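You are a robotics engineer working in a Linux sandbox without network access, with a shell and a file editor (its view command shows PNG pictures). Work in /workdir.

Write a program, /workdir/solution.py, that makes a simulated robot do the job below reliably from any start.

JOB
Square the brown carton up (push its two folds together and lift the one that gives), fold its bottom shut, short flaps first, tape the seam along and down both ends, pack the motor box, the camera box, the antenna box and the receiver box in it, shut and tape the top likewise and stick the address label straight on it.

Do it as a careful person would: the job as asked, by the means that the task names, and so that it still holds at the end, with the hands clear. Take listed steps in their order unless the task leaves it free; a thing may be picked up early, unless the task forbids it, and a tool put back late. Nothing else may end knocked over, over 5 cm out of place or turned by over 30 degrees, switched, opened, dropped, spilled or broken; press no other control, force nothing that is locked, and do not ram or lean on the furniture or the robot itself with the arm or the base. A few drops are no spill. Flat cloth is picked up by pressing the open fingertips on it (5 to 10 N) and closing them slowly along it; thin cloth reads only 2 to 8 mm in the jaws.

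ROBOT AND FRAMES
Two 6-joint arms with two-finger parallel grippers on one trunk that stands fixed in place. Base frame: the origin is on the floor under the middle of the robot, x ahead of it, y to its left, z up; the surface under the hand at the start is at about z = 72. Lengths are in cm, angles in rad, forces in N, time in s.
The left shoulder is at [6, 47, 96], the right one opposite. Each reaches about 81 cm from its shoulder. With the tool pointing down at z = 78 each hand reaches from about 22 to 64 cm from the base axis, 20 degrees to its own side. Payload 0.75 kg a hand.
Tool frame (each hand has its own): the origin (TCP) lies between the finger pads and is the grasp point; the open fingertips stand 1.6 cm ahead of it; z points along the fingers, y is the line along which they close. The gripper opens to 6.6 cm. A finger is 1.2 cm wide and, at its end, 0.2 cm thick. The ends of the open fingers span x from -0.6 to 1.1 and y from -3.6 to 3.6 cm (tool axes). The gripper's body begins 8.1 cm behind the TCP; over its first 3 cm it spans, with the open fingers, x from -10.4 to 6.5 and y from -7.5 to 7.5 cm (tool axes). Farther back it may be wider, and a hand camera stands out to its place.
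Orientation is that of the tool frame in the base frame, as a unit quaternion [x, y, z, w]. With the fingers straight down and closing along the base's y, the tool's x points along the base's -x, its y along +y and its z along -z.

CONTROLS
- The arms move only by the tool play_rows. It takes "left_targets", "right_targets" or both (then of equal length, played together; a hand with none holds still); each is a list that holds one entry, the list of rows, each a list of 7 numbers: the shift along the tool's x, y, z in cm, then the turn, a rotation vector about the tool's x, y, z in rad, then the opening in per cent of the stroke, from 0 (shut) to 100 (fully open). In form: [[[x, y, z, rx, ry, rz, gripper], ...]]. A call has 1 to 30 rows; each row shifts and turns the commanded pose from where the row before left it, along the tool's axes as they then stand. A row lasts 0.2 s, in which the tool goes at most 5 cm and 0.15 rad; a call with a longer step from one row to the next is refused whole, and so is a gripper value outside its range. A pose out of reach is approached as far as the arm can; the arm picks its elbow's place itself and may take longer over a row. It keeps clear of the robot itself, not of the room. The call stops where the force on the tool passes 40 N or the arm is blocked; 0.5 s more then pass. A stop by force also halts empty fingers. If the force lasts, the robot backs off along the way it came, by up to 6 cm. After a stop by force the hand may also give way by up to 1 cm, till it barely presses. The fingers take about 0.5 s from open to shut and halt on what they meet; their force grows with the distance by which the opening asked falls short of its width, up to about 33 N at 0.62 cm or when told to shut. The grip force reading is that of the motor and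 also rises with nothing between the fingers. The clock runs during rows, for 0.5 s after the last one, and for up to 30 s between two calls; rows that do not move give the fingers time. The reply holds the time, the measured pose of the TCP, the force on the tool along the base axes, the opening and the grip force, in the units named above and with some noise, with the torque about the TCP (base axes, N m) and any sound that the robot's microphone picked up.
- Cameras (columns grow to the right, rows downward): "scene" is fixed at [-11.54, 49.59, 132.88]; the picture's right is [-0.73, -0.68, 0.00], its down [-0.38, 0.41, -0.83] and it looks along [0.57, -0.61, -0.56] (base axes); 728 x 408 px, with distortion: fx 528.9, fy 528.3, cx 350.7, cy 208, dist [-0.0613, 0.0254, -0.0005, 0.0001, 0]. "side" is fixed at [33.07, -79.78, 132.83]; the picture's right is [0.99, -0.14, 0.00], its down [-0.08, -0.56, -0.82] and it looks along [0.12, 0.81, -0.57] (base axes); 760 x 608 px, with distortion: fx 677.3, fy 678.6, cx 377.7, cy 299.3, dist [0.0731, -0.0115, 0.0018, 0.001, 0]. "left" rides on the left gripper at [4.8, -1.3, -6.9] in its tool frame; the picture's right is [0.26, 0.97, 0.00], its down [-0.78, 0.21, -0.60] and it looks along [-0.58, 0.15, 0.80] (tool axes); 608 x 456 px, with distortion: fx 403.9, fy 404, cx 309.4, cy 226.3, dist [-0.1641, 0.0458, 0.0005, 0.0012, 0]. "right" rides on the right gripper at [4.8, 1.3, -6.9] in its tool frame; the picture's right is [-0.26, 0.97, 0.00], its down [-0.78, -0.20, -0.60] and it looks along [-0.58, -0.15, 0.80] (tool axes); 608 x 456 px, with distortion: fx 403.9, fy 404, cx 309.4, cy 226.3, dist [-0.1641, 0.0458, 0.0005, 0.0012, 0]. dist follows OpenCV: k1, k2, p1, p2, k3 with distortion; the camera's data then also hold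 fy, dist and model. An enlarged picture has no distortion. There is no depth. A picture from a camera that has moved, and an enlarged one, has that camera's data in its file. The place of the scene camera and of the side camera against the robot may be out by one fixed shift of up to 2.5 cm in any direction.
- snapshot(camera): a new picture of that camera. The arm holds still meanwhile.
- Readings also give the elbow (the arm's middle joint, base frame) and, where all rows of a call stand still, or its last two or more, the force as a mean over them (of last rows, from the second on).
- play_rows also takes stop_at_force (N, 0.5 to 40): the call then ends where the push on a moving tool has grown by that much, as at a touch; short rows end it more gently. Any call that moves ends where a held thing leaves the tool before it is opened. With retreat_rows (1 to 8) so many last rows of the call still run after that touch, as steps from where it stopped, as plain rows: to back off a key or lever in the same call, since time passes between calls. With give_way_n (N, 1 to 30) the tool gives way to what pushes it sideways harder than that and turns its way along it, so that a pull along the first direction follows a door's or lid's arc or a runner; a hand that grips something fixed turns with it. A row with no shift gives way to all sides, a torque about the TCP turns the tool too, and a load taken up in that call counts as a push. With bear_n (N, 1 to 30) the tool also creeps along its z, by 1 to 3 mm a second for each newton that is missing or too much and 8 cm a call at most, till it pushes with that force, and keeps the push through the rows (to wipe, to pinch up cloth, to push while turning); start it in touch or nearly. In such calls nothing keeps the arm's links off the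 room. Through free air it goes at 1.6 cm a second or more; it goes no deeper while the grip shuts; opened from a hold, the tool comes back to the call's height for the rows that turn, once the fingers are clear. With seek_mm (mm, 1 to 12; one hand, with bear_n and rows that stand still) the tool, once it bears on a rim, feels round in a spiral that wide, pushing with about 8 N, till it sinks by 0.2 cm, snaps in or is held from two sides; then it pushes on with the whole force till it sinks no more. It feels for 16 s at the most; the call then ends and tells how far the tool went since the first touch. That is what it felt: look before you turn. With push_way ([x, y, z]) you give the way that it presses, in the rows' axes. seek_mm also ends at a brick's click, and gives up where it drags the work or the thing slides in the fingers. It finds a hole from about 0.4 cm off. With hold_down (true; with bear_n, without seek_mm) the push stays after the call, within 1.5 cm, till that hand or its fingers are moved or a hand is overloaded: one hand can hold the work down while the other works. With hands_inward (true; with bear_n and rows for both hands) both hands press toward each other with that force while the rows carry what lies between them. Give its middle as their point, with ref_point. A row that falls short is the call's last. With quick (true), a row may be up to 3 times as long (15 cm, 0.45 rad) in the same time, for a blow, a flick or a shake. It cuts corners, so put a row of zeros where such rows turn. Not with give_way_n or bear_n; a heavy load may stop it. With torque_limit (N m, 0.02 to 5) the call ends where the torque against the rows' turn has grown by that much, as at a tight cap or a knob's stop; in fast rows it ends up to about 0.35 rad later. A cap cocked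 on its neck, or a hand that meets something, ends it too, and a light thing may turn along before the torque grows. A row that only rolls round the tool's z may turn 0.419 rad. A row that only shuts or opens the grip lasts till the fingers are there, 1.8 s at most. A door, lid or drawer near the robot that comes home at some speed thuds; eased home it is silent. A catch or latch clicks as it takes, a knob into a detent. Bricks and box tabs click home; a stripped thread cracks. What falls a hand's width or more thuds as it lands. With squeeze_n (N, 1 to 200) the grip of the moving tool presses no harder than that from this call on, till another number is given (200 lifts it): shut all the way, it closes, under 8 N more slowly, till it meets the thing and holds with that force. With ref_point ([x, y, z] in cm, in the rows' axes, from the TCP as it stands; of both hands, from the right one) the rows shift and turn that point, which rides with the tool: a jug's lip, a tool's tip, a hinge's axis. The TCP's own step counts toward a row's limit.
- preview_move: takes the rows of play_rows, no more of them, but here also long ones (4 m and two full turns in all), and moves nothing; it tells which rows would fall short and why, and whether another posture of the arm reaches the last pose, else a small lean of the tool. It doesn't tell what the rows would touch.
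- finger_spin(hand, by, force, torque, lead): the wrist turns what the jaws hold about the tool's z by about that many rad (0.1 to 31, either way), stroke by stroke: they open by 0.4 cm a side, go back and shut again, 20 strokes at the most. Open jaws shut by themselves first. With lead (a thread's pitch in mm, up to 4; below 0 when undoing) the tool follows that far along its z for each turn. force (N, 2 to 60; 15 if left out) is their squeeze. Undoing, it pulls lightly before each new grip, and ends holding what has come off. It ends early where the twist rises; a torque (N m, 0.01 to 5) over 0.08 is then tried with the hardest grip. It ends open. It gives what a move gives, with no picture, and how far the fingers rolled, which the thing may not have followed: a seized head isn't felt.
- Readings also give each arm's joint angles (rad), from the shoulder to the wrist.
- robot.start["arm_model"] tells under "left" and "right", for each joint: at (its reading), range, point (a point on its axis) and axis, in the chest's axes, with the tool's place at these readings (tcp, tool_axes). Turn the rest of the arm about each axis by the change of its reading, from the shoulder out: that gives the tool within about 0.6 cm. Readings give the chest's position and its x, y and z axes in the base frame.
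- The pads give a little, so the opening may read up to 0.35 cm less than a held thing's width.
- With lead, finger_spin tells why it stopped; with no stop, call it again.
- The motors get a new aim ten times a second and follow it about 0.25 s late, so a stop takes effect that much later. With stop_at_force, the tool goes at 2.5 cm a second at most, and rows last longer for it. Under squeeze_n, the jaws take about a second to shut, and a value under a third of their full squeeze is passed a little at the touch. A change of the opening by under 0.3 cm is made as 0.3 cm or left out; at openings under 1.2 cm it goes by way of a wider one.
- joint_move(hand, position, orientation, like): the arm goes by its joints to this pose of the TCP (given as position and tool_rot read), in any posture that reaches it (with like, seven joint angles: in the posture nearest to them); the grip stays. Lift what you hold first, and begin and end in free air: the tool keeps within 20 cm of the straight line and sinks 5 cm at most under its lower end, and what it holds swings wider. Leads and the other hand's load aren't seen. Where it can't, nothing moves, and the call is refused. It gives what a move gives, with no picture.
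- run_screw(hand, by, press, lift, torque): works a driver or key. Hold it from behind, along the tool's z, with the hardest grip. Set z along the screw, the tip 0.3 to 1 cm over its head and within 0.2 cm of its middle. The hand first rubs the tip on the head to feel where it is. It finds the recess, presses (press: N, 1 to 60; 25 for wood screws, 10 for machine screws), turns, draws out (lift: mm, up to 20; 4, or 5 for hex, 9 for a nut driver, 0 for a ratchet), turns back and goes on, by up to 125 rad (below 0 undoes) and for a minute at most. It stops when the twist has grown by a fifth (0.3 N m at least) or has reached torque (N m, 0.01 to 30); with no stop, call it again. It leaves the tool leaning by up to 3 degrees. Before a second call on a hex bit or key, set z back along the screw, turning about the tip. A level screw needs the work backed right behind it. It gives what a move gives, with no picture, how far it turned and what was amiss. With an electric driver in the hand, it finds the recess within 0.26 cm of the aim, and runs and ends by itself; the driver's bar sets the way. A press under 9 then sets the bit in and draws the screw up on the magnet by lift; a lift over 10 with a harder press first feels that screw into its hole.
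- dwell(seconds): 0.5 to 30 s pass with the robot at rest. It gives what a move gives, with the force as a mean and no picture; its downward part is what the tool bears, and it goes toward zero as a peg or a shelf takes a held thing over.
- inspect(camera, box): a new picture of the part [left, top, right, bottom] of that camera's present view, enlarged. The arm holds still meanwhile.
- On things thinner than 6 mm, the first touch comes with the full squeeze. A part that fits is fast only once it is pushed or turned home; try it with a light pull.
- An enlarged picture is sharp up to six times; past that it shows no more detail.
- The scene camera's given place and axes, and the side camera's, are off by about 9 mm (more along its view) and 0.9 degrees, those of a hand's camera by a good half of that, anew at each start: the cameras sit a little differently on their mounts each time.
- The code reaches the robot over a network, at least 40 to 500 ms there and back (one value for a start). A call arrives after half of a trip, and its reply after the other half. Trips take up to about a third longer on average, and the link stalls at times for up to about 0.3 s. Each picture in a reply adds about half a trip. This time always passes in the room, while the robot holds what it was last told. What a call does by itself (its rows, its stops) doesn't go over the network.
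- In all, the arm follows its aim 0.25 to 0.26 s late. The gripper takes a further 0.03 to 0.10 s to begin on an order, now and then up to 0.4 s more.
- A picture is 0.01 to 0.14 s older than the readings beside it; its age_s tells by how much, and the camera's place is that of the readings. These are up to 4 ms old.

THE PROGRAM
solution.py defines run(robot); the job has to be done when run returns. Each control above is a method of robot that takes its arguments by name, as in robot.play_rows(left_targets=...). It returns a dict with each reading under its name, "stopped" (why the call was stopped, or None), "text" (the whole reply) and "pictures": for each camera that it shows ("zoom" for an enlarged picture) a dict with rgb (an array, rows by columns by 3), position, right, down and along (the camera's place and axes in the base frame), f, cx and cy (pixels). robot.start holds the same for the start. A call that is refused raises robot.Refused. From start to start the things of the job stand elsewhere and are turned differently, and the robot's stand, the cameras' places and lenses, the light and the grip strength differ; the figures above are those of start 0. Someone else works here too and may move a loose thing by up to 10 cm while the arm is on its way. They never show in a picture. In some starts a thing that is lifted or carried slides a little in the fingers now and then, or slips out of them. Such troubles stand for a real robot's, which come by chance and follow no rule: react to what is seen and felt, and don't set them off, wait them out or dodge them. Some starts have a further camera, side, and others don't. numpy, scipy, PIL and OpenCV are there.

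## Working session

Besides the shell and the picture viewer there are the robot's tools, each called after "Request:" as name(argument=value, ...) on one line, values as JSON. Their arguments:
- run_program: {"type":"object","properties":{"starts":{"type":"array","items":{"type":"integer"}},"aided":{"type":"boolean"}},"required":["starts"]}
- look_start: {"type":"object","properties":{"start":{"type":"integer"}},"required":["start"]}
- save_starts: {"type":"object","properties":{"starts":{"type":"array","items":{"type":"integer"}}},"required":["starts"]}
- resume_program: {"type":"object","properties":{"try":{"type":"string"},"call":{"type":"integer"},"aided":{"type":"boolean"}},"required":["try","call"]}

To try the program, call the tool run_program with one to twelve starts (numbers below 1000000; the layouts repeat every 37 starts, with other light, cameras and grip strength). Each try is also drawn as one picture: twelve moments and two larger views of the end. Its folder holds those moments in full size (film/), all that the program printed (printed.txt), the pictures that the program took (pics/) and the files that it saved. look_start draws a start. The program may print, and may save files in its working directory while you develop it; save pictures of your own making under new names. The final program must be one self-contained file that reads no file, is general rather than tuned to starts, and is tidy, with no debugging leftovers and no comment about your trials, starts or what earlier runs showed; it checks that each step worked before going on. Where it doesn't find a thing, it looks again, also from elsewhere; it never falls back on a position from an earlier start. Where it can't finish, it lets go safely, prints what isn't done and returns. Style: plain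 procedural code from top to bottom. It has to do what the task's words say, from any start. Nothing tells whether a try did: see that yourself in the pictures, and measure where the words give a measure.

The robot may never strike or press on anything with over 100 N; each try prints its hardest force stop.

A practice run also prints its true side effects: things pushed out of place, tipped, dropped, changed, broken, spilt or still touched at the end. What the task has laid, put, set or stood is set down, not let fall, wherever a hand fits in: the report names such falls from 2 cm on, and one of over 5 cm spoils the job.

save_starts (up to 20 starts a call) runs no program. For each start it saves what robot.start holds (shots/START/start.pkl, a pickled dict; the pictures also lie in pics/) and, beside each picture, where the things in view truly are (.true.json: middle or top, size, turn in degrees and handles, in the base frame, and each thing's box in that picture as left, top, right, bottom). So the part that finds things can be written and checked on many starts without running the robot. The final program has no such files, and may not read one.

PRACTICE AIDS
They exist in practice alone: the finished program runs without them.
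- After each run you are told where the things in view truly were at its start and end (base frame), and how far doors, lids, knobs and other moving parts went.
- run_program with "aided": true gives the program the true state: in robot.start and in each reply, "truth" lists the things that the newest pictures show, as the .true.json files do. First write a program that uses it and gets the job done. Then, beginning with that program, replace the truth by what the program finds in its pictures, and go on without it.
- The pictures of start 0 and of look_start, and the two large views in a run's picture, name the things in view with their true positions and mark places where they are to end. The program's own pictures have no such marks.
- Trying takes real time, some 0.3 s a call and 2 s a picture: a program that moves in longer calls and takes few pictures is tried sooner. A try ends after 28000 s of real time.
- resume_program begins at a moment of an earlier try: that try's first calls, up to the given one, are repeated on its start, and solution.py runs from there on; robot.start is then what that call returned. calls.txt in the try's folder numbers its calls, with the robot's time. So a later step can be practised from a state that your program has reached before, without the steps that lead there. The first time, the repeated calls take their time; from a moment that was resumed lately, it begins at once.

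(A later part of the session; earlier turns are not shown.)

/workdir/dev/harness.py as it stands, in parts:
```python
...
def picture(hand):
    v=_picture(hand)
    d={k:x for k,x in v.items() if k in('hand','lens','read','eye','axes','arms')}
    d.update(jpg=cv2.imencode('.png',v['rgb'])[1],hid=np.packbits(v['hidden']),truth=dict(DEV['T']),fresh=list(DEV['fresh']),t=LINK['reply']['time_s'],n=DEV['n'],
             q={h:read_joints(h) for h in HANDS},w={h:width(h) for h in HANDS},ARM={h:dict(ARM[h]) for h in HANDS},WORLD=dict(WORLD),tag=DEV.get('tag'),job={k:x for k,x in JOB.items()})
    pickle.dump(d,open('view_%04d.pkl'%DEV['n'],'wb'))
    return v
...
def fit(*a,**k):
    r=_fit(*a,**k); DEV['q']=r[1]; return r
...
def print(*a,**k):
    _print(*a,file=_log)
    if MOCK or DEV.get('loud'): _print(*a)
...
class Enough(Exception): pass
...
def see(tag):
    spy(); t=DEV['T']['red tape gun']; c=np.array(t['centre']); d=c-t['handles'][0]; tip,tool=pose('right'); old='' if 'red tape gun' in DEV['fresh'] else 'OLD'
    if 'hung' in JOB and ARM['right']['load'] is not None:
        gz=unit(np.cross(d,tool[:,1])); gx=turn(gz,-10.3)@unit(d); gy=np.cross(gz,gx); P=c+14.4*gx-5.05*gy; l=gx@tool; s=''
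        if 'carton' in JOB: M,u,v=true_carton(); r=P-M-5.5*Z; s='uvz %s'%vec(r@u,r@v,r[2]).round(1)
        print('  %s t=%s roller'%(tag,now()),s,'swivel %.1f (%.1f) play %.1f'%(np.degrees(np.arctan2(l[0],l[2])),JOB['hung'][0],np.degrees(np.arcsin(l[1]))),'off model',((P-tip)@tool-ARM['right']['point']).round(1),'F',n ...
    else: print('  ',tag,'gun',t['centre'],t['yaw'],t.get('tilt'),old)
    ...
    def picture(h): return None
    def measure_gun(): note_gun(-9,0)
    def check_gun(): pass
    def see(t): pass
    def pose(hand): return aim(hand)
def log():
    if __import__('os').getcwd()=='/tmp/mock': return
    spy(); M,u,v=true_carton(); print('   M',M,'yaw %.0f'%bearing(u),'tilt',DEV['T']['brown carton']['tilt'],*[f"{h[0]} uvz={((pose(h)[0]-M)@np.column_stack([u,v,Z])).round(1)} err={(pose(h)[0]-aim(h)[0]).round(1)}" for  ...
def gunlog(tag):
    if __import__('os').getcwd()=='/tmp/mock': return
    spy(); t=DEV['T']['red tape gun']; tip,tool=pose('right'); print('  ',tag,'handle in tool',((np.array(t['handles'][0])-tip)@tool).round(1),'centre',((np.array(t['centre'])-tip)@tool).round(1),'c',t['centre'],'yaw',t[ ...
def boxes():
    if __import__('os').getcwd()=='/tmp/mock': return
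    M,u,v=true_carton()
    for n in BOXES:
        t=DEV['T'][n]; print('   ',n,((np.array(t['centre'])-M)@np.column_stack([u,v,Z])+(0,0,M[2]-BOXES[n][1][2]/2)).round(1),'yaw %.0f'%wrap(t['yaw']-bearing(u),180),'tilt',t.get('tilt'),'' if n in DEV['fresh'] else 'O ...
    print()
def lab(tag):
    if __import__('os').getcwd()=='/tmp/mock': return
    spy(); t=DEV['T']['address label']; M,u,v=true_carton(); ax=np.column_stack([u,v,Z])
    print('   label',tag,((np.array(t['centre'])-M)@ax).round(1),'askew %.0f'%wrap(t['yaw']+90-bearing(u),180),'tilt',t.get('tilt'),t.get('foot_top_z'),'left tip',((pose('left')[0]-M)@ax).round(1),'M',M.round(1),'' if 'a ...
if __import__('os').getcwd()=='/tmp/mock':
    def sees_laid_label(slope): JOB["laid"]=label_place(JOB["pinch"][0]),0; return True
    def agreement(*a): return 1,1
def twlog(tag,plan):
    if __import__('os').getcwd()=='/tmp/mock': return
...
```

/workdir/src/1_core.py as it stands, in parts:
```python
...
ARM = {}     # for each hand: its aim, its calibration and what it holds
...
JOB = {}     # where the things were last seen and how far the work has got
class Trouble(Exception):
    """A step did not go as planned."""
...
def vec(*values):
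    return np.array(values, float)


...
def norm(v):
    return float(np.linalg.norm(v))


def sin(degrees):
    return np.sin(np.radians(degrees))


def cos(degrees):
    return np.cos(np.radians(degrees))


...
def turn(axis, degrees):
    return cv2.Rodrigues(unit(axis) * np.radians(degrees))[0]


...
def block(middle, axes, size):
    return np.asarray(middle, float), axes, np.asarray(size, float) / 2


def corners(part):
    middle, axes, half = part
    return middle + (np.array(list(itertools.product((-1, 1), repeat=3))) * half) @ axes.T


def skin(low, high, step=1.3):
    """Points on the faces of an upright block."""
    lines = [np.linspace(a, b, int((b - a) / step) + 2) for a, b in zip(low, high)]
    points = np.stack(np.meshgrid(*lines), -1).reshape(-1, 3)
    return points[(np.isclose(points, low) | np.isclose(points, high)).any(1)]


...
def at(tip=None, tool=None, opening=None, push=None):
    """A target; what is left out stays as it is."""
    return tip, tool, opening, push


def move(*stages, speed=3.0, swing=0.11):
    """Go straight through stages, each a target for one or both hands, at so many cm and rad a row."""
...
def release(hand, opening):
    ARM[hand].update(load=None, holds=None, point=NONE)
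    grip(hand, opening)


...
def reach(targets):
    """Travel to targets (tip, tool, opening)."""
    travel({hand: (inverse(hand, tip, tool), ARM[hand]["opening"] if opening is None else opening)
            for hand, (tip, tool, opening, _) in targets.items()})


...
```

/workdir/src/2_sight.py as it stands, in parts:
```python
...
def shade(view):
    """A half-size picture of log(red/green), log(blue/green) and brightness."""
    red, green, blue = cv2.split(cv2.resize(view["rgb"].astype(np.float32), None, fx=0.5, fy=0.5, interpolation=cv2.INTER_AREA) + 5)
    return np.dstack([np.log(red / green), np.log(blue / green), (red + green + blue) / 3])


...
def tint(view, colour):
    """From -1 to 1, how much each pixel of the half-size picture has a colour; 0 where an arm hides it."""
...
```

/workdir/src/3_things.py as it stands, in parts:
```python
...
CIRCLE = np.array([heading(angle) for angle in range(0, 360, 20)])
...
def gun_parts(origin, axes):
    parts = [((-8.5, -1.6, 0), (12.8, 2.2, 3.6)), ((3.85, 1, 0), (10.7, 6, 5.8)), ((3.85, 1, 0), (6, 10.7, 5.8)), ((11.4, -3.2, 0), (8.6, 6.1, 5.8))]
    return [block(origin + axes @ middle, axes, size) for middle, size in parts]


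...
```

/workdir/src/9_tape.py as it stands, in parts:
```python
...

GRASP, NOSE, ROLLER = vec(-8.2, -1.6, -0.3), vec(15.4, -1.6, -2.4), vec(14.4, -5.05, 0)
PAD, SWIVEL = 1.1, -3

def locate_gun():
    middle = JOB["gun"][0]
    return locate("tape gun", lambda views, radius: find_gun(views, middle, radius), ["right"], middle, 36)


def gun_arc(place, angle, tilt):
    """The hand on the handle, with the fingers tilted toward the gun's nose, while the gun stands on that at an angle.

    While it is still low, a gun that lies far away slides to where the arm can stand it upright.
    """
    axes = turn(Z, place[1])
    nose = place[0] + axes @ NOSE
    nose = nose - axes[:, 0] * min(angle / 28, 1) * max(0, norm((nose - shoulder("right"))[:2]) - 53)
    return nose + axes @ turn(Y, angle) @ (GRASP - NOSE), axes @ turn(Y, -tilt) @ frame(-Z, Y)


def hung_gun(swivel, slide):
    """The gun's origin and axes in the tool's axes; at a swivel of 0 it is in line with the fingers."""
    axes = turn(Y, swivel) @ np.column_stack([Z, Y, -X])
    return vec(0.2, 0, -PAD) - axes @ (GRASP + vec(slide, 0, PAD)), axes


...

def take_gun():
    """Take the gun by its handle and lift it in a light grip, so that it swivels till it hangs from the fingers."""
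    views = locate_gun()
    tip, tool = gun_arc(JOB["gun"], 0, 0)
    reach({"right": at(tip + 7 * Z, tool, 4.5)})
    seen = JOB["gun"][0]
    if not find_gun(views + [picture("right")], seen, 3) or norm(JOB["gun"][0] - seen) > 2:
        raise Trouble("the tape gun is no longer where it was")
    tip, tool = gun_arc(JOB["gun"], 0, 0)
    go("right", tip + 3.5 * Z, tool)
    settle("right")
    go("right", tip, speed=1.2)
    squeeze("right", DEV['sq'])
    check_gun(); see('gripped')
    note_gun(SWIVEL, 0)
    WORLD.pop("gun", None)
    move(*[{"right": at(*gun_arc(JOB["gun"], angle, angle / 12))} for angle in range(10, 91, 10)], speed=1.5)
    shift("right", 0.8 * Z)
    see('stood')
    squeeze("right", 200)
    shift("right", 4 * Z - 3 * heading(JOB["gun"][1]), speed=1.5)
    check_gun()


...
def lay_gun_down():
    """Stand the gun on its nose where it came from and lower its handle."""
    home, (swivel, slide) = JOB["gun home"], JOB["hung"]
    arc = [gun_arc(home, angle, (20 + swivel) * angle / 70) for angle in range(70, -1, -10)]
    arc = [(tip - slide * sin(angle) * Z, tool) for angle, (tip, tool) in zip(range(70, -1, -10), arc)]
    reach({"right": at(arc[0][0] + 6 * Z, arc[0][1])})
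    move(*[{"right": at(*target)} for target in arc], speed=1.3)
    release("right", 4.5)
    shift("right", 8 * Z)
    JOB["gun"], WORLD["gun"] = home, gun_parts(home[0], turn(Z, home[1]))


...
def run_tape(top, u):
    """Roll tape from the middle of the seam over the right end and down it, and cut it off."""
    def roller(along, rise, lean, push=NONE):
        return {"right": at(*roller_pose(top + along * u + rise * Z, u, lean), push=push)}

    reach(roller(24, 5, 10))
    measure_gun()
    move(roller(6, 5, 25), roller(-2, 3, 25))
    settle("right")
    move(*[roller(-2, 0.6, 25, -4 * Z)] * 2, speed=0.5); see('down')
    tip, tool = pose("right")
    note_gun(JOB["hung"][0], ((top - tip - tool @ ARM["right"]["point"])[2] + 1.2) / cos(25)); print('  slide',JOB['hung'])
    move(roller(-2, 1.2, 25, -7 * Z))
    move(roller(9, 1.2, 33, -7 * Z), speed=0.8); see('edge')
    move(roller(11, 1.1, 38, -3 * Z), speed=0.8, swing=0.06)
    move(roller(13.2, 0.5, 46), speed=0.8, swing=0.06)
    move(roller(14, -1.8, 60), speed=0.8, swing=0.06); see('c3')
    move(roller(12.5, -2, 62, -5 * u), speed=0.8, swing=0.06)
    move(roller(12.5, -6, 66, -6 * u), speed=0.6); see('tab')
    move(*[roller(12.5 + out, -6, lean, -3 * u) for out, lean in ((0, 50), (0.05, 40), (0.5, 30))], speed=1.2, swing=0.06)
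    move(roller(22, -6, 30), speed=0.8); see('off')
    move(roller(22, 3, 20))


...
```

```bash
cd /workdir && python3 - <<'E'
p='src/9_tape.py'; s=open(p).read()
a=s.index('GRASP, NOSE'); b=s.index('def locate_gun')
s=s[:a]+'''GRASP, NOSE, ROLLER = vec(-7.7, -1.6, -0.3), vec(15.4, -1.6, -2.4), vec(14.4, -5.05, 0)
HANDLE = np.vstack([point + 0.5 * (CIRCLE * cos(slope) + Z * sin(slope)) for slope in (-90, -45, 0, 45, 90)
                    for point in corners(block((-8.55, -1.6, 0), np.eye(3), (11.6, 1.1, 2.4)))]
                   + [corners(block((-2.2, -1.6, 0), np.eye(3), (0.5, 3.2, 4)))])


'''+s[b:]
s=s.replace('def gun_arc(place, angle, tilt):','def gun_arc(place, angle=0, tilt=0, slide=0):').replace('(GRASP - NOSE), axes','(GRASP - slide * X - NOSE), axes').replace('gun_arc(JOB["gun"], 0, 0)','gun_arc(JOB["gun"])')
a=s.index('def hung_gun'); b=s.index('def take_gun')
s=s[:a]+'''def hung_gun(swivel, slide, shift):
    """The gun's origin and axes in the tool's axes; at a swivel of 0 it is in line with the fingers."""
    axes = turn(Y, swivel) @ np.column_stack([Z, Y, -X])
    return shift * X - axes @ (GRASP - slide * X), axes


def note_gun(*hung):
    origin, axes = hung_gun(*hung)
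    load = np.vstack([middle + skin(-half, half, 2) @ axes.T for middle, _, half in gun_parts(origin, axes)])
    ARM["right"].update(load=load, holds=("gun",), point=origin + axes @ ROLLER)
    JOB["hung"] = hung


'''+s[b:]
s=s.replace("DEV['sq']","8").replace("; see('gripped')","").replace("note_gun(SWIVEL, 0)","note_gun(-2, 0.8, 0.9)").replace("angle / 12","angle / 11").replace("    see('stood')\n","")
a=s.index('def measure_gun'); b=s.index('def check_gun')
s=s[:a]+'''def measure_gun():
    """See by the outline of its handle how the gun hangs between the fingers."""
    check_gun()
    view, (tip, tool) = picture("right"), pose("right")
    view["hidden"][:] = False
    red = (tint(view, "red") > 0.3) & (np.linalg.norm((shade(view) - ARM["right"]["white"])[..., :2], axis=-1) > 0.4)
    count, patches, stats, _ = cv2.connectedComponentsWithStats(cv2.erode(red.astype(np.uint8), None))
    if count < 2:
        raise Trouble("the tape gun's handle is not to be seen")
    patch = cv2.dilate((patches == 1 + stats[1:, cv2.CC_STAT_AREA].argmax()).astype(np.uint8), None)
    view["handle"] = cv2.fillConvexPoly(np.full(red.shape, -1, np.float32), cv2.convexHull(cv2.findNonZero(patch)), 1)

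    def model(swivel, slide, shift, aside):
        origin, axes = hung_gun(swivel, slide, shift)
        return [("handle", [tip + (origin + aside * Y + HANDLE @ axes.T) @ tool.T])]

    (swivel, slide, shift, _), quality = fit([view], model, (*JOB["hung"], 0), (2, 0.4, 0.3, 0.2))
    print('   hung', vec(swivel, slide, shift, quality))
    if quality < 0.7 or not -11 < swivel < 12:
        raise Trouble("the tape gun does not hang as it should")
    note_gun(swivel, slide + 0.6, shift)


'''+s[b:]
a=s.index('    home, (swivel, slide)'); b=s.index('    release("right", 4.5)')
s=s[:a]+'''    home, (swivel, slide, _) = JOB["gun home"], JOB["hung"]
    arc = [gun_arc(home, 58 * share, (32 + swivel) * share, slide) for share in np.linspace(1, 0, 7)]
    reach({"right": at(arc[0][0] + 6 * Z, arc[0][1])})
    move(*[{"right": at(*target)} for target in arc], speed=1.3)
'''+s[b:]
s=s.replace('''    tip, tool = pose("right")
    note_gun(JOB["hung"][0], ((top - tip - tool @ ARM["right"]["point"])[2] + 1.2) / cos(25)); print('  slide',JOB['hung'])''','''    (tip, tool), (swivel, slide, shift) = pose("right"), JOB["hung"]
    note_gun(swivel, slide + ((tip + tool @ ARM["right"]["point"] - top)[2] - 1.2) / cos(25), shift); print('  slide',vec(*JOB['hung']))''')
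s=s.replace("shift)","depth)").replace("shift * X","depth * X").replace("slide, shift,","slide, depth,")
open(p,'w').write(s)
p='dev/harness.py'; s=open(p).read()
s=s.replace("def measure_gun(): note_gun(-9,0)","def measure_gun(): note_gun(float(__import__('os').environ.get('SW',-6)),1.8,0.9)")
open(p,'w').write(s)
E
grep -n "depth\|shift" src/9_tape.py; cat dev/r; for sw in -11 -8 -5 0 8; do dev/r 105_start0/ck_tape_half1.pkl turn_over1 >/dev/null; SW=$sw python3 dev/mock.py 0 105_start0/ck_tape_half1.pkl 2>&1 | grep -v "^ \|CHECK" | cut -c1-200| head -4; done
```

```text
25:def hung_gun(swivel, slide, depth):
28:    return depth * X - axes @ (GRASP - slide * X), axes
55:    shift("right", 0.8 * Z)
57:    shift("right", 4 * Z - 3 * heading(JOB["gun"][1]), speed=1.5)
73:    def model(swivel, slide, depth, aside):
74:        origin, axes = hung_gun(swivel, slide, depth)
77:    (swivel, slide, depth, _), quality = fit([view], model, (*JOB["hung"], 0), (2, 0.4, 0.3, 0.2))
78:    print('   hung', vec(swivel, slide, depth, quality))
81:    note_gun(swivel, slide + 0.6, depth)
96:    shift("right", 8 * Z)
117:    (tip, tool), (swivel, slide, depth) = pose("right"), JOB["hung"]
118:    note_gun(swivel, slide + ((tip + tool @ ARM["right"]["point"] - top)[2] - 1.2) / cos(25), depth); print('  slide',vec(*JOB['hung']))
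#!/bin/bash
# r [ck [stop]] : build the whole-job dev version
cd /workdir; python3 - "$@" > dev/m0.py <<'P'
import sys,os
a=sys.argv[1:]+['','']
print("def main(robot):\n    DEV['loud']=%r; whole(robot,%r,%r)"%(bool(os.environ.get('LOUD')),a[0] if a[0] not in('','-') else None,a[1] or None))
P
dev/mk dev/m0.py
END tape_half2 t 825.0 calls 395 real 5
MOCK OK 84 calls 825.0 s
END tape_half2 t 825.0 calls 395 real 4
MOCK OK 84 calls 825.0 s
END tape_half2 t 825.0 calls 395 real 5
MOCK OK 84 calls 825.0 s
END tape_half2 t 825.4 calls 395 real 4
MOCK OK 84 calls 825.4 s
END tape_half2 t 825.8 calls 395 real 4
MOCK OK 84 calls 825.8 s
```

```bash
cd /workdir && dev/lg 105_start0 | sed -n '/fold_flaps1/,/tape_half1/p' | cut -c1-170 | head -50; dev/lg 105_start6 | sed -n '/fold_flaps1/,$p' | cut -c1-170 | head -40
```

```text
CHECKPOINT fold_flaps1 call 144 t=264.9 real=259
267.8 carton x 38.7 y -9.0 yaw -89.6 N0 R0 F0 L0 err [-0.2 0.3 0.1] yaw 1.4 q=0.95
293.6 carton x 38.9 y -9.2 yaw -89.8 N0 R95 F0 L95 err [-0.1 -0. 0.1] yaw 1.2 q=0.92
327.1 carton x 43.4 y -10.4 yaw -104.0 N2 R95 F50 L95 err [-0.3 0.6 0.1] yaw 1.0 q=0.92
tw eased plan 90.0 true-plan -3.0 hands-aim -0.1 span -0.4 mid err [-0.1 0.3 -0.1] mid [38.9 -8.7 87.6] true [23.9 -8.8 84.6]
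345.6 carton x 38.9 y -8.7 yaw -92.3 N2 R95 F50 L95 err [-0.3 0.8 0.1] yaw 0.7 q=0.94
383.4 carton x 44.7 y -8.7 yaw -91.3 N2 R95 F50 L95 err [-0.3 0.2 0.1] yaw 1.7 q=0.91
tw eased plan 90.0 true-plan -3.0 hands-aim -0.6 span -0.3 mid err [ 0. 0.1 -0.4] mid [39. -8.9 87.3] true [23.8 -8.8 84.6]
402.6 carton x 38.8 y -8.7 yaw -92.3 N2 R95 F50 L95 err [-0.3 0.8 0.1] yaw 0.7 q=0.94
439.1 carton x 44.7 y -8.8 yaw -91.3 N2 R95 F50 L95 err [-0.3 0.2 0.1] yaw 1.7 q=0.91
tw eased plan 90.0 true-plan -3.0 hands-aim -0.3 span -0.4 mid err [-0.1 0.1 -0.2] mid [38.9 -8.9 87.4] true [23.8 -8.9 84.6]
458.8 carton x 38.7 y -8.8 yaw -92.0 N2 R95 F50 L95 err [-0.3 0.7 0.1] yaw 1.0 q=0.94
TROUBLE 491.8 call 249 fold_flaps:1556 the flaps do not stay folded
fold flaps: the flaps do not stay folded
500.9 carton x 44.6 y -9.0 yaw -90.8 N2 R95 F50 L95 err [-0.2 0.1 0.1] yaw 1.2 q=0.91
tw eased plan 90.0 true-plan -3.0 hands-aim -0.8 span -0.4 mid err [ 0. 0. -0.2] mid [39. -9. 87.4] true [23.9 -8.9 84.6]
520.1 carton x 38.8 y -8.8 yaw -92.0 N2 R95 F50 L95 err [-0.3 0.8 0.1] yaw 1.0 q=0.94
556.3 carton x 44.6 y -8.8 yaw -90.8 N2 R95 F50 L95 err [-0.3 0.2 0.1] yaw 1.2 q=0.91
tw eased plan 90.0 true-plan -3.0 hands-aim -0.6 span -0.2 mid err [-0.1 0. -0.4] mid [38.9 -9. 87.2] true [23.7 -8.8 84.6]
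575.5 carton x 38.7 y -8.8 yaw -92.0 N2 R95 F50 L95 err [-0.2 0.7 0.1] yaw 1.0 q=0.94
613.0 carton x 40.0 y -9.1 yaw -91.2 N50 R95 F56 L95 err [-0.1 0.3 0.1] yaw 0.8 q=0.92
carton [32.5, -9.2, 84.6] -92.0 90 Bb=53.3 Fb=51 Lb=93.6 Rb=94.5
CHECKPOINT tape_half1 call 311 t=613.0 real=565
CHECKPOINT fold_flaps1 call 163 t=299.1 real=286
302.1 carton x 39.1 y -9.9 yaw -89.5 N0 R-6 F0 L0 err [-0. 0.3 0.1] yaw -0.5 q=0.95
329.1 carton x 39.3 y -9.7 yaw -89.9 N0 R95 F0 L95 err [ 0.1 -0.1 0.1] yaw -0.9 q=0.92
363.2 carton x 35.4 y -9.0 yaw -124.0 N56 R95 F8 L95 err [-0.4 -0.3 0.1] yaw 1.0 q=0.94
tw eased plan 90.0 true-plan -4.0 hands-aim -1.3 span -0.5 mid err [ 0.2 0.1 -0. ] mid [39.2 -9.9 87.6] true [24.2 -9.3 84.6]
385.3 carton x 39.4 y -9.9 yaw -94.3 N56 R95 F8 L95 err [-0. 0.5 0.1] yaw -0.3 q=0.92
422.2 carton x 35.3 y -2.9 yaw -159.8 N50 R95 F8 L95 err [ 0.3 -0. 0.1] yaw 0.2 q=0.93
tw eased plan 90.0 true-plan -5.0 hands-aim -1.0 span -0.3 mid err [0.2 0.1 0.2] mid [39.2 -9.9 87.9] true [24.5 -9. 84.6]
445.0 carton x 40.0 y -10.0 yaw -95.8 N50 R95 F8 L95 err [0.3 0.5 0.1] yaw -0.8 q=0.94
483.1 carton x 35.5 y -4.9 yaw -146.0 N50 R95 F8 L95 err [ 0.2 -0.1 0.1] yaw -0.0 q=0.93
tw eased plan 90.0 true-plan -4.0 hands-aim -0.7 span 0.1 mid err [-0.2 0.1 -0.4] mid [38.8 -9.9 87.2] true [24. -9.2 84.6]
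503.3 carton x 39.5 y -9.8 yaw -94.6 N56 R95 F8 L95 err [0.3 0.5 0.1] yaw -0.6 q=0.94
TROUBLE 535.8 call 270 fold_flaps:1556 the flaps do not stay folded
fold flaps: the flaps do not stay folded
545.6 carton x 35.1 y -2.9 yaw -157.9 N50 R95 F8 L95 err [ 0.3 -0.1 0.1] yaw 1.1 q=0.93
tw eased plan 90.0 true-plan -6.0 hands-aim -1.4 span 0.1 mid err [ 0.1 -0.1 -0. ] mid [ 39.1 -10.1 87.6] true [24.5 -8.9 84.6]
568.2 carton x 40.0 y -10.1 yaw -96.5 N56 R95 F8 L95 err [0.3 0.5 0.1] yaw -0.5 q=0.94
605.6 carton x 35.5 y -3.1 yaw -155.7 N56 R95 F2 L95 err [0. 0.4 0.1] yaw 1.3 q=0.94
tw eased plan 90.0 true-plan -6.0 hands-aim -1.2 span -0.2 mid err [0.3 0.2 0.1] mid [39.3 -9.8 87.7] true [24.7 -8.8 84.6]
628.2 carton x 39.8 y -9.8 yaw -95.8 N56 R95 F2 L95 err [-0.2 0.6 0.1] yaw 0.2 q=0.90
665.2 carton x 34.6 y -4.7 yaw -149.3 N50 R89 F8 L95 err [ 0.3 -0.2 0.1] yaw 0.7 q=0.94
tw eased plan 90.0 true-plan -5.0 hands-aim -0.5 span 0.2 mid err [ 0.1 -0. 0.1] mid [ 39.1 -10. 87.8] true [24.4 -9.1 84.6]
686.8 carton x 39.9 y -10.0 yaw -95.3 N50 R89 F8 L95 err [0.3 0.5 0.1] yaw -0.3 q=0.94
723.7 carton x 36.0 y -2.1 yaw -162.8 N56 R89 F2 L95 err [-0. 0.5 0.1] yaw 1.2 q=0.93
tw eased plan 90.0 true-plan -6.0 hands-aim -0.8 span -0.1 mid err [0.2 0.2 0. ] mid [39.2 -9.8 87.7] true [24.9 -8.8 84.6]
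745.7 carton x 40.0 y -10.0 yaw -96.8 N56 R89 F2 L95 err [-0. 0.5 0.1] yaw -0.8 q=0.90
783.7 carton x 35.6 y -2.7 yaw -162.1 N56 R89 F8 L95 err [-0.1 -0.1 0.1] yaw 1.9 q=0.94
tw eased plan 90.0 true-plan -6.0 hands-aim -0.7 span -0.1 mid err [ 0.1 0.2 -0.1] mid [39.1 -9.8 87.6] true [24.6 -8.8 84.6]
805.4 carton x 40.1 y -9.9 yaw -96.1 N56 R89 F8 L95 err [0.3 0.5 0.1] yaw -0.1 q=0.94
TROUBLE 838.6 call 406 fold_flaps:1556 the flaps do not stay folded
fold flaps: the flaps do not stay folded
848.6 carton x 35.6 y -5.4 yaw -144.2 N50 R89 F8 L95 err [ 0.4 -0.1 0.1] yaw -0.2 q=0.93
tw eased plan 90.0 true-plan -3.0 hands-aim -0.2 span 0.2 mid err [-0. -0.4 0. ] mid [ 39. -10.4 87.7] true [24. -9.7 84.6]
869.6 carton x 39.5 y -10.2 yaw -93.9 N50 R89 F8 L95 err [0.3 0.4 0.1] yaw -0.9 q=0.94
906.9 carton x 34.9 y -3.5 yaw -155.7 N56 R89 F8 L95 err [0.1 0. 0.1] yaw 2.3 q=0.94
tw eased plan 90.0 true-plan -6.0 hands-aim -0.6 span 0.4 mid err [0.2 0.1 0.1] mid [39.2 -9.9 87.8] true [24.7 -8.6 84.6]
931.3 carton x 40.2 y -9.8 yaw -96.7 N56 R89 F8 L95 err [0.3 0.5 0.1] yaw -0.7 q=0.94
968.2 carton x 36.1 y -3.2 yaw -155.1 N56 R89 F2 L95 err [0. 0.3 0.1] yaw 0.9 q=0.94
tw eased plan 90.0 true-plan -5.0 hands-aim -0.6 span 0.8 mid err [ 0.3 -0.5 -0.2] mid [ 39.3 -10.5 87.5] true [24.6 -9.2 84.6]
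991.3 carton x 39.7 y -10.0 yaw -95.3 N56 R89 F2 L95 err [-0.1 0.6 0.1] yaw -0.3 q=0.91
```

```bash
cd /workdir && ls bak dev | tr '\n' ' '; for f in bak/*/8_flaps.py; do echo $f $(md5sum <$f); done; grep -l "long_flap" runs/*/solution.py 2>/dev/null | wc -l; ls runs/105_start6 | head -30 | tr '\n' ' '; ls runs | tr '\n' ' ' | cut -c1-1500
```

```text
bak: src_0330 src_0410 src_0508 src_0555 src_0625 src_0630 src_0640  dev: b ba.py ba2.py ba3.py base.py camfit.py design.py e1.py e10.py e11.py e12.py e13.py e14.py e15.py e16.py e17.py e18.py e19.py e2.py e20.py e21.py e22.py e23.py e24.py e25.py e26.py e27.py e28.py e29.py e3.py e30.py e31.py e32.py e33.py e34.py e35.py e36.py e37.py e4.py e5.py e6.py e7.py e8.py e9.py geo.py guns.pkl gv.py harness.py hf.py kp.py lay.py ld.py lg lib0.py lib1.py m0.py m1.py m2.py m3.py m4.py m5.py m6.py m7.py m8.py mk mock.py mont.py ov.py plot.py r sc.py sv.py t1.py t10.py t11.py t12.py t13.py t14.py t15.py t16.py t2.py t3.py t4.py t5.py t6.py t7.py t8.py t9.py top.py tv.py views.py vw.py bak/src_0508/8_flaps.py e0c6d721d1c3abf032c103c169e66cbd -
bak/src_0555/8_flaps.py a134bb23ef04c68f952a8f0b8a7e11b1 -
bak/src_0625/8_flaps.py 4754893f81e779798ce9dc97768eafbf -
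bak/src_0630/8_flaps.py 820d160c71776a8d5c4d983d03f80bc5 -
bak/src_0640/8_flaps.py 820d160c71776a8d5c4d983d03f80bc5 -
51
calls.txt ck_end.pkl ck_fold_flaps1.pkl ck_look_round1.pkl ck_open_up1.pkl ck_park_box1.pkl ck_park_box2.pkl ck_park_box3.pkl ck_park_box4.pkl ck_square_up1.pkl ck_stand_up1.pkl film film.png log.txt pics printed.txt solution.py view_0002.pkl view_0003.pkl view_0005.pkl view_0006.pkl view_0008.pkl view_0009.pkl view_0011.pkl view_0012.pkl view_0014.pkl view_0015.pkl view_0017.pkl view_0018.pkl view_0020.pkl 003_start0 004_start0 005_start10 006_start18 007_start18 008_start18 009_start18 010_start18 011_start18 012_start18 013_start18 014_start18 015_start18 016_start18 017_start18 018_start18 019_start18 020_start18 021_start18 022_start18 023_start18 024_start18 025_start18 026_start18 027_start18 028_start18 029_start18 030_start18 031_start18 032_start18 033_start18 034_start18 035_start18 036_start18 037_start18 038_start18 039_start18 040_start18 041_start18 042_start18 043_start18 044_start18 045_start18 046_start18 047_start18 048_start18 049_start18 050_start18 052_start0 053_start16 053_start21 053_start25 053_start26 053_start32 053_start4 053_start8 053_start9 054_start0 055_start0 056_start0 057_start0 058_start0 059_start0 060_start0 061_start0 062_start0 063_start0 064_start0 065_start0 066_start0 067_start0 068_start0 069_start0 070_start0 071_start0 072_start0 073_start0 074_start0 075_start0 076_start0 077_start0 078_start0 079_start0 080_start0 081_start0 082_start0 083_start0 084_start0 085_start0 086_start0 087_start0 088_start0 089_start0 090_start0 091_start0 092_start0 093_start0 094_start0 095_start0 096_start0 097_start0 098_start0 099_start0 100_start0 101_start0 102_start0 103_start0 104_start0 105_start0 105_start1 105_start2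 105_start3 105_start5 105_start6 106_start0 106_start1 106_start2 106_start3 106_start5 106_start6 107_start0 107_start1 107_start3 107_start5 
```

```bash
cd /workdir && python3 - <<'E'
import glob,re,hashlib
seen=set()
for f in sorted(glob.glob('runs/*/solution.py')):
    s=open(f).read()
    m=re.findall(r'def (?:fold_long_flaps|long_flap_stage|long_flaps|long_flap_pose)\(.*?(?=\n\n\ndef |\n\ndef |\Z)',s,re.S)
    if m:
        h=hashlib.md5(''.join(m).encode()).hexdigest()
        if h not in seen:
            seen.add(h); doc=re.findall(r'"""(.*?)"""',''.join(m),re.S); print(f[5:16],len(''.join(m)),doc)
E
sed -n '/def long_flap_stage/,/def hold_flaps/p' runs/072_start0/solution.py | head -50
```

```text
070_start0/ 6567 ["The left hand's shut fingertips on the near long flap and the right hand's on the far one.", 'Fold both long flaps down on the short ones; they spring back half way.']
071_start0/ 6625 ["The left hand's shut fingertips on the near long flap and the right hand's on the far one.", 'Fold both long flaps down on the short ones; they spring back half way.']
072_start0/ 1334 ["The left hand's shut fingertips on the near long flap and the right hand's on the far one.", 'Fold both long flaps down on the short ones; they spring back half way.']
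078_start0/ 1409 ['Fold each long flap down while the other hand holds the carton against the push; they spring back about half way.']
095_start0/ 1651 ['Fold each long flap down while the other hand holds the carton against the push; they spring back about half way.']
097_start0/ 1504 ['Fold each long flap down while the other hand holds the carton against the push; they spring back about half way.']
def long_flap_stage(middle, u, angle, off=0.0, rise=0.0):
    """The left hand's shut fingertips on the near long flap and the right hand's on the far one."""
    v, stage = np.cross(Z, u), {}
    force = spring(26, angle, 4.5) if angle > 0 and not off else 0
    for hand, lean in zip(HANDS, (0.62 * u - 0.68 * Z, -0.8 * u - 0.5 * Z)):
        along, normal = flap_axes(SIDE[hand] * v, angle)
        tip = middle + SIDE[hand] * 7.65 * v + (5.55 + rise) * Z + np.interp(angle, (-30, 0), (5.8, 4.5)) * along + (0.3 + off) * normal
        stage[hand] = at(tip, frame(lean - 0.58 * flap_axes(SIDE[hand] * v, max(angle, 0))[1], v), 0, -force * normal)
    return stage


def fold_long_flaps():
    """Fold both long flaps down on the short ones; they spring back half way."""
    middle, u = centre_carton(*FLAPS)
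    stage = partial(long_flap_stage, middle, u)
    reach({hand: at(tip + 6 * SIDE[hand] * u, tool, 0) for hand, (tip, tool, _, _) in stage(-5, 2, 4).items()})
    move(stage(-5, 1.3))
    settle(*HANDS)
    move(*[stage(angle) for angle in range(-10, 101, 5)])
    move(stage(70, 0.5), stage(40, 1), stage(40, 2, 5), speed=1.5)
    set_carton(near=44, far=44)


# ---------------------------------------------------------------- taping

GRASP, NOSE, ROLLER = vec(-6.8, -1.6, -0.5), vec(15.4, -1.6, -2.4), vec(14.4, -5.05, 0)


def locate_gun():
    middle = JOB["gun"][0]
    return locate("tape gun", lambda views, radius: find_gun(views, middle, radius), ["right"], middle, 36)


def gun_arc(place, angle, share=1.0):
    """The hand on the handle while the gun stands on its nose at an angle; the gun swivels between the pads."""
    origin, axes = place[0], turn(Z, place[1])
    tool = axes @ turn(Y, -np.interp(angle, (0, 80), (0, 35))) @ frame(-Z, Y)
    return origin + axes @ (NOSE + share * turn(Y, angle) @ (GRASP - NOSE)), tool


def hung_gun(swivel, slide):
    """The gun's origin and axes in the tool's axes; at a swivel of 0 it is in line with the fingers."""
    axes = turn(Y, swivel) @ np.column_stack([Z, Y, -X])
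    return -axes @ (GRASP + slide * X), axes


def note_gun(swivel, slide):
    origin, axes = hung_gun(swivel, slide)
    load = np.vstack([middle + skin(-half, half, 2) @ axes.T for middle, _, half in gun_parts(origin, axes)])
    ARM["right"].update(load=load, point=origin + axes @ ROLLER)
```

```bash
cd /workdir && for r in 069 070 071 072 073 074 075 076 077 078; do echo == $r; cat runs/${r}_start0/printed.txt runs/${r}_start0/log.txt 2>/dev/null | grep -i "carton \[\|carton x\|M \[\|Trouble" | cut -c1-175 | head -8; done
```

```text
== 069
   carton [39.6, -11.3, 72.2] -84.0 0 Bb=0 Bt=0 BW=48.2 Fb=0.1 Ft=1.2 Lb~0.3 Lt~0 LW=131.8 Rb=0 Rt=-0 RW=131.8
   carton [39.6, -11.4, 72.2] -84.0 0 Bb=0 Bt=0 BW=97.3 Fb=0.1 Ft=1.2 Lb~0.3 Lt~0 LW=82.7 Rb=0 Rt=-0 RW=82.7
   carton [39.6, -11.4, 72.2] -84.0 0 Bb=0 Bt=0 BW=97.3 Fb=0.1 Ft=1.2 Lb~0.3 Lt~0 LW~82.7 Rb=0 Rt=-0 RW=82.7
   carton [39.6, -10.7, 72.2] -84.0 0 Bb=0 Bt=0 BW=47.4 Fb=0.1 Ft=1.2 Lb~0.3 Lt~0 LW=132.6 Rb=0 Rt=-0 RW=132.6
   carton [39.5, -11.6, 72.2] -84.0 0 Bb=0 Bt=0 BW=94.9 Fb=0.1 Ft=1.2 Lb~0.3 Lt~0 LW=85.1 Rb=0 Rt=-0 RW=85.1
   carton [39.5, -11.6, 72.2] -84.0 0 Bb=0 Bt=0 BW=95.2 Fb=0.1 Ft=1.2 Lb~0.3 Lt~0 LW~85.1 Rb=0 Rt=-0 RW=84.8
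   carton [39.4, -11.5, 72.2] -84.0 0 Bb=0 Bt=0 BW=45 Fb=0.1 Ft=1.2 Lb~0.3 Lt~0 LW=135 Rb=0 Rt=-0 RW=135
   carton [39.3, -12.0, 72.2] -84.0 0 Bb=0 Bt=0 BW=91.5 Fb=0.1 Ft=1.1 Lb~0.3 Lt~0 LW=88.5 Rb=0 Rt=-0 RW=88.5
== 070
   carton [39.0, -12.0, 72.2] -84.0 0 Bb=0 Bt=0 BW=91.2 Fb~0.1 Ft~0.6 Lb=0.3 Lt=0 LW=88.8 Rb=0 Rt=-0 RW=88.8
   carton [31.4, -9.4, 84.6] -90.0 90 Bb=0 Bt~0.5 BW=91 Fb=0.1 Ft~0.6 Lb=0.3 Lt=0 LW=89 Rb=0 Rt=-0 RW=89
   carton [31.6, -9.2, 84.6] -91.0 90 Bb=0 Bt~1.5 BW=90.7 Fb=0.1 Ft~0.6 Lb=89.6 Lt=-0 LW=89.3 Rb=89.1 Rt=-0 RW=89.3
   carton [30.7, -7.6, 84.6] -107.0 90 Bb=8.9 Bt=-1.2 BW=89.4 Fb=42.1 Ft=1.5 Lb=89.3 Lt~-0 LW=90.6 Rb=88.9 Rt~-0 RW=90.6
== 071
    raise Trouble("a straight move leaves the arm's reach")
<run_path>.Trouble: a straight move leaves the arm's reach
== 072
   carton [34.5, -7.8, 84.6] -100.0 90 Bb=43 Bt=1.2 BW=92.3 Fb=13.8 Ft=-0.7 Lb=89.4 Lt~-0 LW=87.7 Rb=89.1 Rt~-0 RW=87.7
    raise Trouble("the carton does not turn into place")
<run_path>.Trouble: the carton does not turn into place
== 073
   carton [31.6, -9.2, 84.6] -91.0 90 Bb=0 Bt=1.7 BW=90.7 Fb=0.1 Ft=-0.2 Lb=89.6 Lt~-0 LW~89.3 Rb=98.9 Rt=-0 RW=89.3
   carton [39.6, -6.0, 85.5] -123.0 91 Bb=0 Bt~1.7 BW=87.5 Fb=12 Ft=-3.4 Lb=89.6 Lt~-0 LW=92.4 Rb=102.9 Rt=-0 RW=92.5
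   carton [41.4, -7.4, 84.6] -122.0 90 Bb=82.2 Bt=12.4 BW=92.6 Fb=1.6 Ft=-7.6 Lb=89.5 Lt~-0 LW=87.4 Rb=98.8 Rt=0.3 RW=87.4
   carton [40.8, -7.8, 84.7] -120.0 91 Bb=84.9 Bt~12.1 BW=91.8 Fb=-0.6 Ft=-1.5 Lb=89.5 Lt~-0 LW=88.2 Rb=102.3 Rt=0.3 RW=88.2
   carton [40.7, -8.4, 84.6] -118.0 90 Bb=49.6 Bt~12.1 BW=92.6 Fb=-0.6 Ft=-1.1 Lb=89.5 Lt=1.3 LW=87.4 Rb=91 Rt~0.3 RW=87.4
  hung t=346.2 roller uvz [ 35.   45.2 -11.1] lean -1 in tool [-3.1 -4.4 21.1] model [-0.5 -3.4 21.2] swivel 9.6 F [-18.   2.  -9.] w 2.16 M [33.9 -4.8 84.6] -118 
  above t=352.8 roller uvz [ 3.4 -3.1  2.5] lean 24 in tool [-3.2 -4.  21.6] model [-0.5 -3.4 21.2] swivel 9.3 F [ -7.  -5. -13.] w 2.16 M [46.3 -6.6 84.6] -129 
  down t=354.5 roller uvz [ 4.2 -1.8 -1. ] lean 22 in tool [-3.1 -4.1 21.7] model [-0.5 -3.4 21.2] swivel 8.2 F [14. 10.  5.] w 2.16 M [46.2 -6.4 84.6] -129 
== 074
   carton [31.7, -9.2, 84.7] -91.0 90 Bb=0 Bt=1.4 BW=90.7 Fb=0.1 Ft=0.1 Lb=89.6 Lt~-0 LW=89.3 Rb=89.1 Rt~-0 RW=89.3
   carton [27.9, -10.3, 84.6] -96.0 90 Bb=13.6 Bt=-1.5 BW=87.6 Fb=4.3 Ft~0.1 Lb=89.5 Lt~-0 LW=92.4 Rb=89 Rt=-0 RW=92.4
   carton [30.4, 0.4, 84.6] -133.0 90 Bb=3.3 Bt=-0.7 BW=92.6 Fb=90.3 Ft~0.1 Lb=90 Lt=-0 LW=87.4 Rb=90 Rt~-0 RW=87.4
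   carton [30.3, 0.5, 84.6] -133.0 90 Bb=2.8 Bt~-0.7 BW=92.6 Fb=90.3 Ft=5.5 Lb=90 Lt=-0 LW=87.4 Rb=90 Rt~-0 RW=87.4
  hung t=325.3 roller uvz [ 20.4  55.4 -11.1] lean -0 in tool [-3.1 -4.3 21.3] model [-3.1 -3.4 20.5] swivel 10.2 F [-18.   1. -11.] w 2.16 M [38.3 -0.7 84.6] -141 
  above t=332.7 roller uvz [ 1.1 11.1  2.6] lean 25 in tool [-1.6 -3.8 21. ] model [-3.1 -3.4 20.5] swivel -2.0 F [ -6.  -6. -11.] w 2.16 M [34.5  3.6 84.6] -159 
  down t=334.4 roller uvz [ 1.  13.5 -1.4] lean 22 in tool [-1.6 -3.9 21.1] model [-3.1 -3.4 20.5] swivel -2.7 F [17. 13.  6.] w 2.16 M [34.2  4.3 84.6] -160 
  edge t=339.4 roller uvz [ 6.5 26.2 -1.2] lean 30 in tool [-1.2 -3.8 21.1] model [-3.1 -3.4 20.5] swivel -2.6 F [14.  3. -0.] w 2.16 M [34.2  4.3 84.6] -160 
== 075
   carton [31.7, -9.4, 84.7] -91.0 90 Bb=0 Bt=1.2 BW=90.1 Fb~0.1 Ft~0.6 Lb=172 Lt=0 LW=89.9 Rb=172 Rt=-0 RW=89.9
   carton [31.8, -9.3, 84.6] -91.0 90 Bb=0 Bt=1.3 BW=90.8 Fb=0.2 Ft=0.3 Lb=96.5 Lt~-0 LW=89.2 Rb=96.6 Rt~-0 RW=89.2
   carton [28.3, -10.3, 84.5] -96.0 90 Bb=14.5 Bt=-0.6 BW=92.4 Fb=5.6 Ft~0.3 Lb=96.4 Lt~-0 LW=87.6 Rb=96.5 Rt=-0 RW=87.6
   carton [30.7, 0.8, 84.6] -137.0 90 Bb=4 Bt=-1.2 BW=92.6 Fb=90.5 Ft~0.3 Lb=96.3 Lt=-0 LW=87.4 Rb=96.5 Rt~-0 RW=87.4
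== 076
   carton [31.8, -9.2, 84.7] -91.0 90 Bb=0 Bt=1.3 BW=90.9 Fb=0.2 Ft=0.3 Lb=96.5 Lt~-0 LW=89.1 Rb=96.6 Rt~-0 RW=89.1
   carton [31.4, -9.5, 84.6] -92.0 87 Bb=8.1 Bt=1.3 BW=92.6 Fb=3.4 Ft=-0.2 Lb=96.5 Lt~-0 LW=87.4 Rb=96.6 Rt~-0 RW=87.4
   carton [30.8, -9.7, 84.6] -93.0 85 Bb=10.9 Bt=1.3 BW=92.6 Fb=6.4 Ft=1.5 Lb=96.5 Lt~-0 LW=87.4 Rb=96.6 Rt~-0 RW=87.4
   carton [29.8, -10.0, 84.6] -94.0 85 Bb=13.1 Bt=1.3 BW=92.6 Fb=7.4 Ft=3.3 Lb=96.5 Lt~-0 LW=87.4 Rb=96.6 Rt~-0 RW=87.4
   carton [29.1, -10.2, 84.5] -95.0 86 Bb=14.4 Bt=1.3 BW=92.6 Fb=7.6 Ft=6.2 Lb=96.5 Lt~-0 LW=87.4 Rb=96.6 Rt~-0 RW=87.4
   carton [28.6, -10.2, 84.5] -95.0 88 Bb=13.5 Bt=1.3 BW=92.6 Fb=7.1 Ft=10 Lb=96.4 Lt~-0 LW=87.4 Rb=96.6 Rt~-0 RW=87.4
   carton [28.2, -10.2, 84.5] -96.0 89 Bb=12.8 Bt=1.1 BW=92.4 Fb=6.6 Ft=12.2 Lb=96.4 Lt~-0 LW=87.6 Rb=96.5 Rt~-0 RW=87.6
== 077
   carton [31.6, -9.3, 84.6] -91.0 88 Bb=13.4 Bt=1.3 BW=92.6 Fb=3.5 Ft=-0.1 Lb=96.5 Lt=-0 LW=87.4 Rb=96.6 Rt~-0 RW=87.4
   carton [31.4, -9.3, 84.6] -91.0 89 Bb=32 Bt=1.3 BW=92.6 Fb=3 Ft=3.5 Lb=96.5 Lt~-0 LW=87.4 Rb=96.6 Rt=-0 RW=87.4
   carton [31.4, -9.4, 84.6] -91.0 90 Bb=52.1 Bt=1.3 BW=92.6 Fb=2.2 Ft=4.3 Lb=96.5 Lt~-0 LW=87.4 Rb=96.6 Rt=-0 RW=87.4
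   carton [31.5, -9.4, 84.6] -91.0 90 Bb=69.9 Bt=2.7 BW=92.6 Fb=1.2 Ft=2.9 Lb=96.5 Lt~-0 LW=87.4 Rb=96.6 Rt=-0 RW=87.4
   carton [32.0, -9.2, 84.6] -91.0 90 Bb=89.6 Bt=3.6 BW=92.6 Fb=-0.4 Ft=0.3 Lb=96.4 Lt~-0 LW=87.4 Rb=96.6 Rt=-0 RW=87.4
   carton [32.0, -9.2, 84.6] -91.0 90 Bb=90.5 Bt=3.7 BW=92.6 Fb=-0.5 Ft=0.1 Lb=96.4 Lt~-0 LW=87.4 Rb=96.6 Rt=-0 RW=87.4
   carton [32.1, -9.3, 84.6] -91.0 90 Bb=90.5 Bt=4.5 BW=92.5 Fb=11 Ft=-0.5 Lb=96.4 Lt~-0 LW=87.5 Rb=96.6 Rt=-0 RW=87.5
   carton [32.2, -9.6, 84.6] -91.0 90 Bb=90.6 Bt=4.8 BW=91.3 Fb=25.7 Ft=-0.5 Lb=96.4 Lt~-0 LW=88.7 Rb=96.6 Rt=-0 RW=88.7
== 078
   carton [31.9, -9.6, 84.6] -91.0 90 Bb=90 Bt=1.9 BW=91.7 Fb=90.6 Ft=1.1 Lb=96.4 Lt=-0 LW=88.3 Rb=96.5 Rt~-0 RW~88.4
    raise Trouble("the tape gun is no longer where it was")
<run_path>.Trouble: the tape gun is no longer where it was
```

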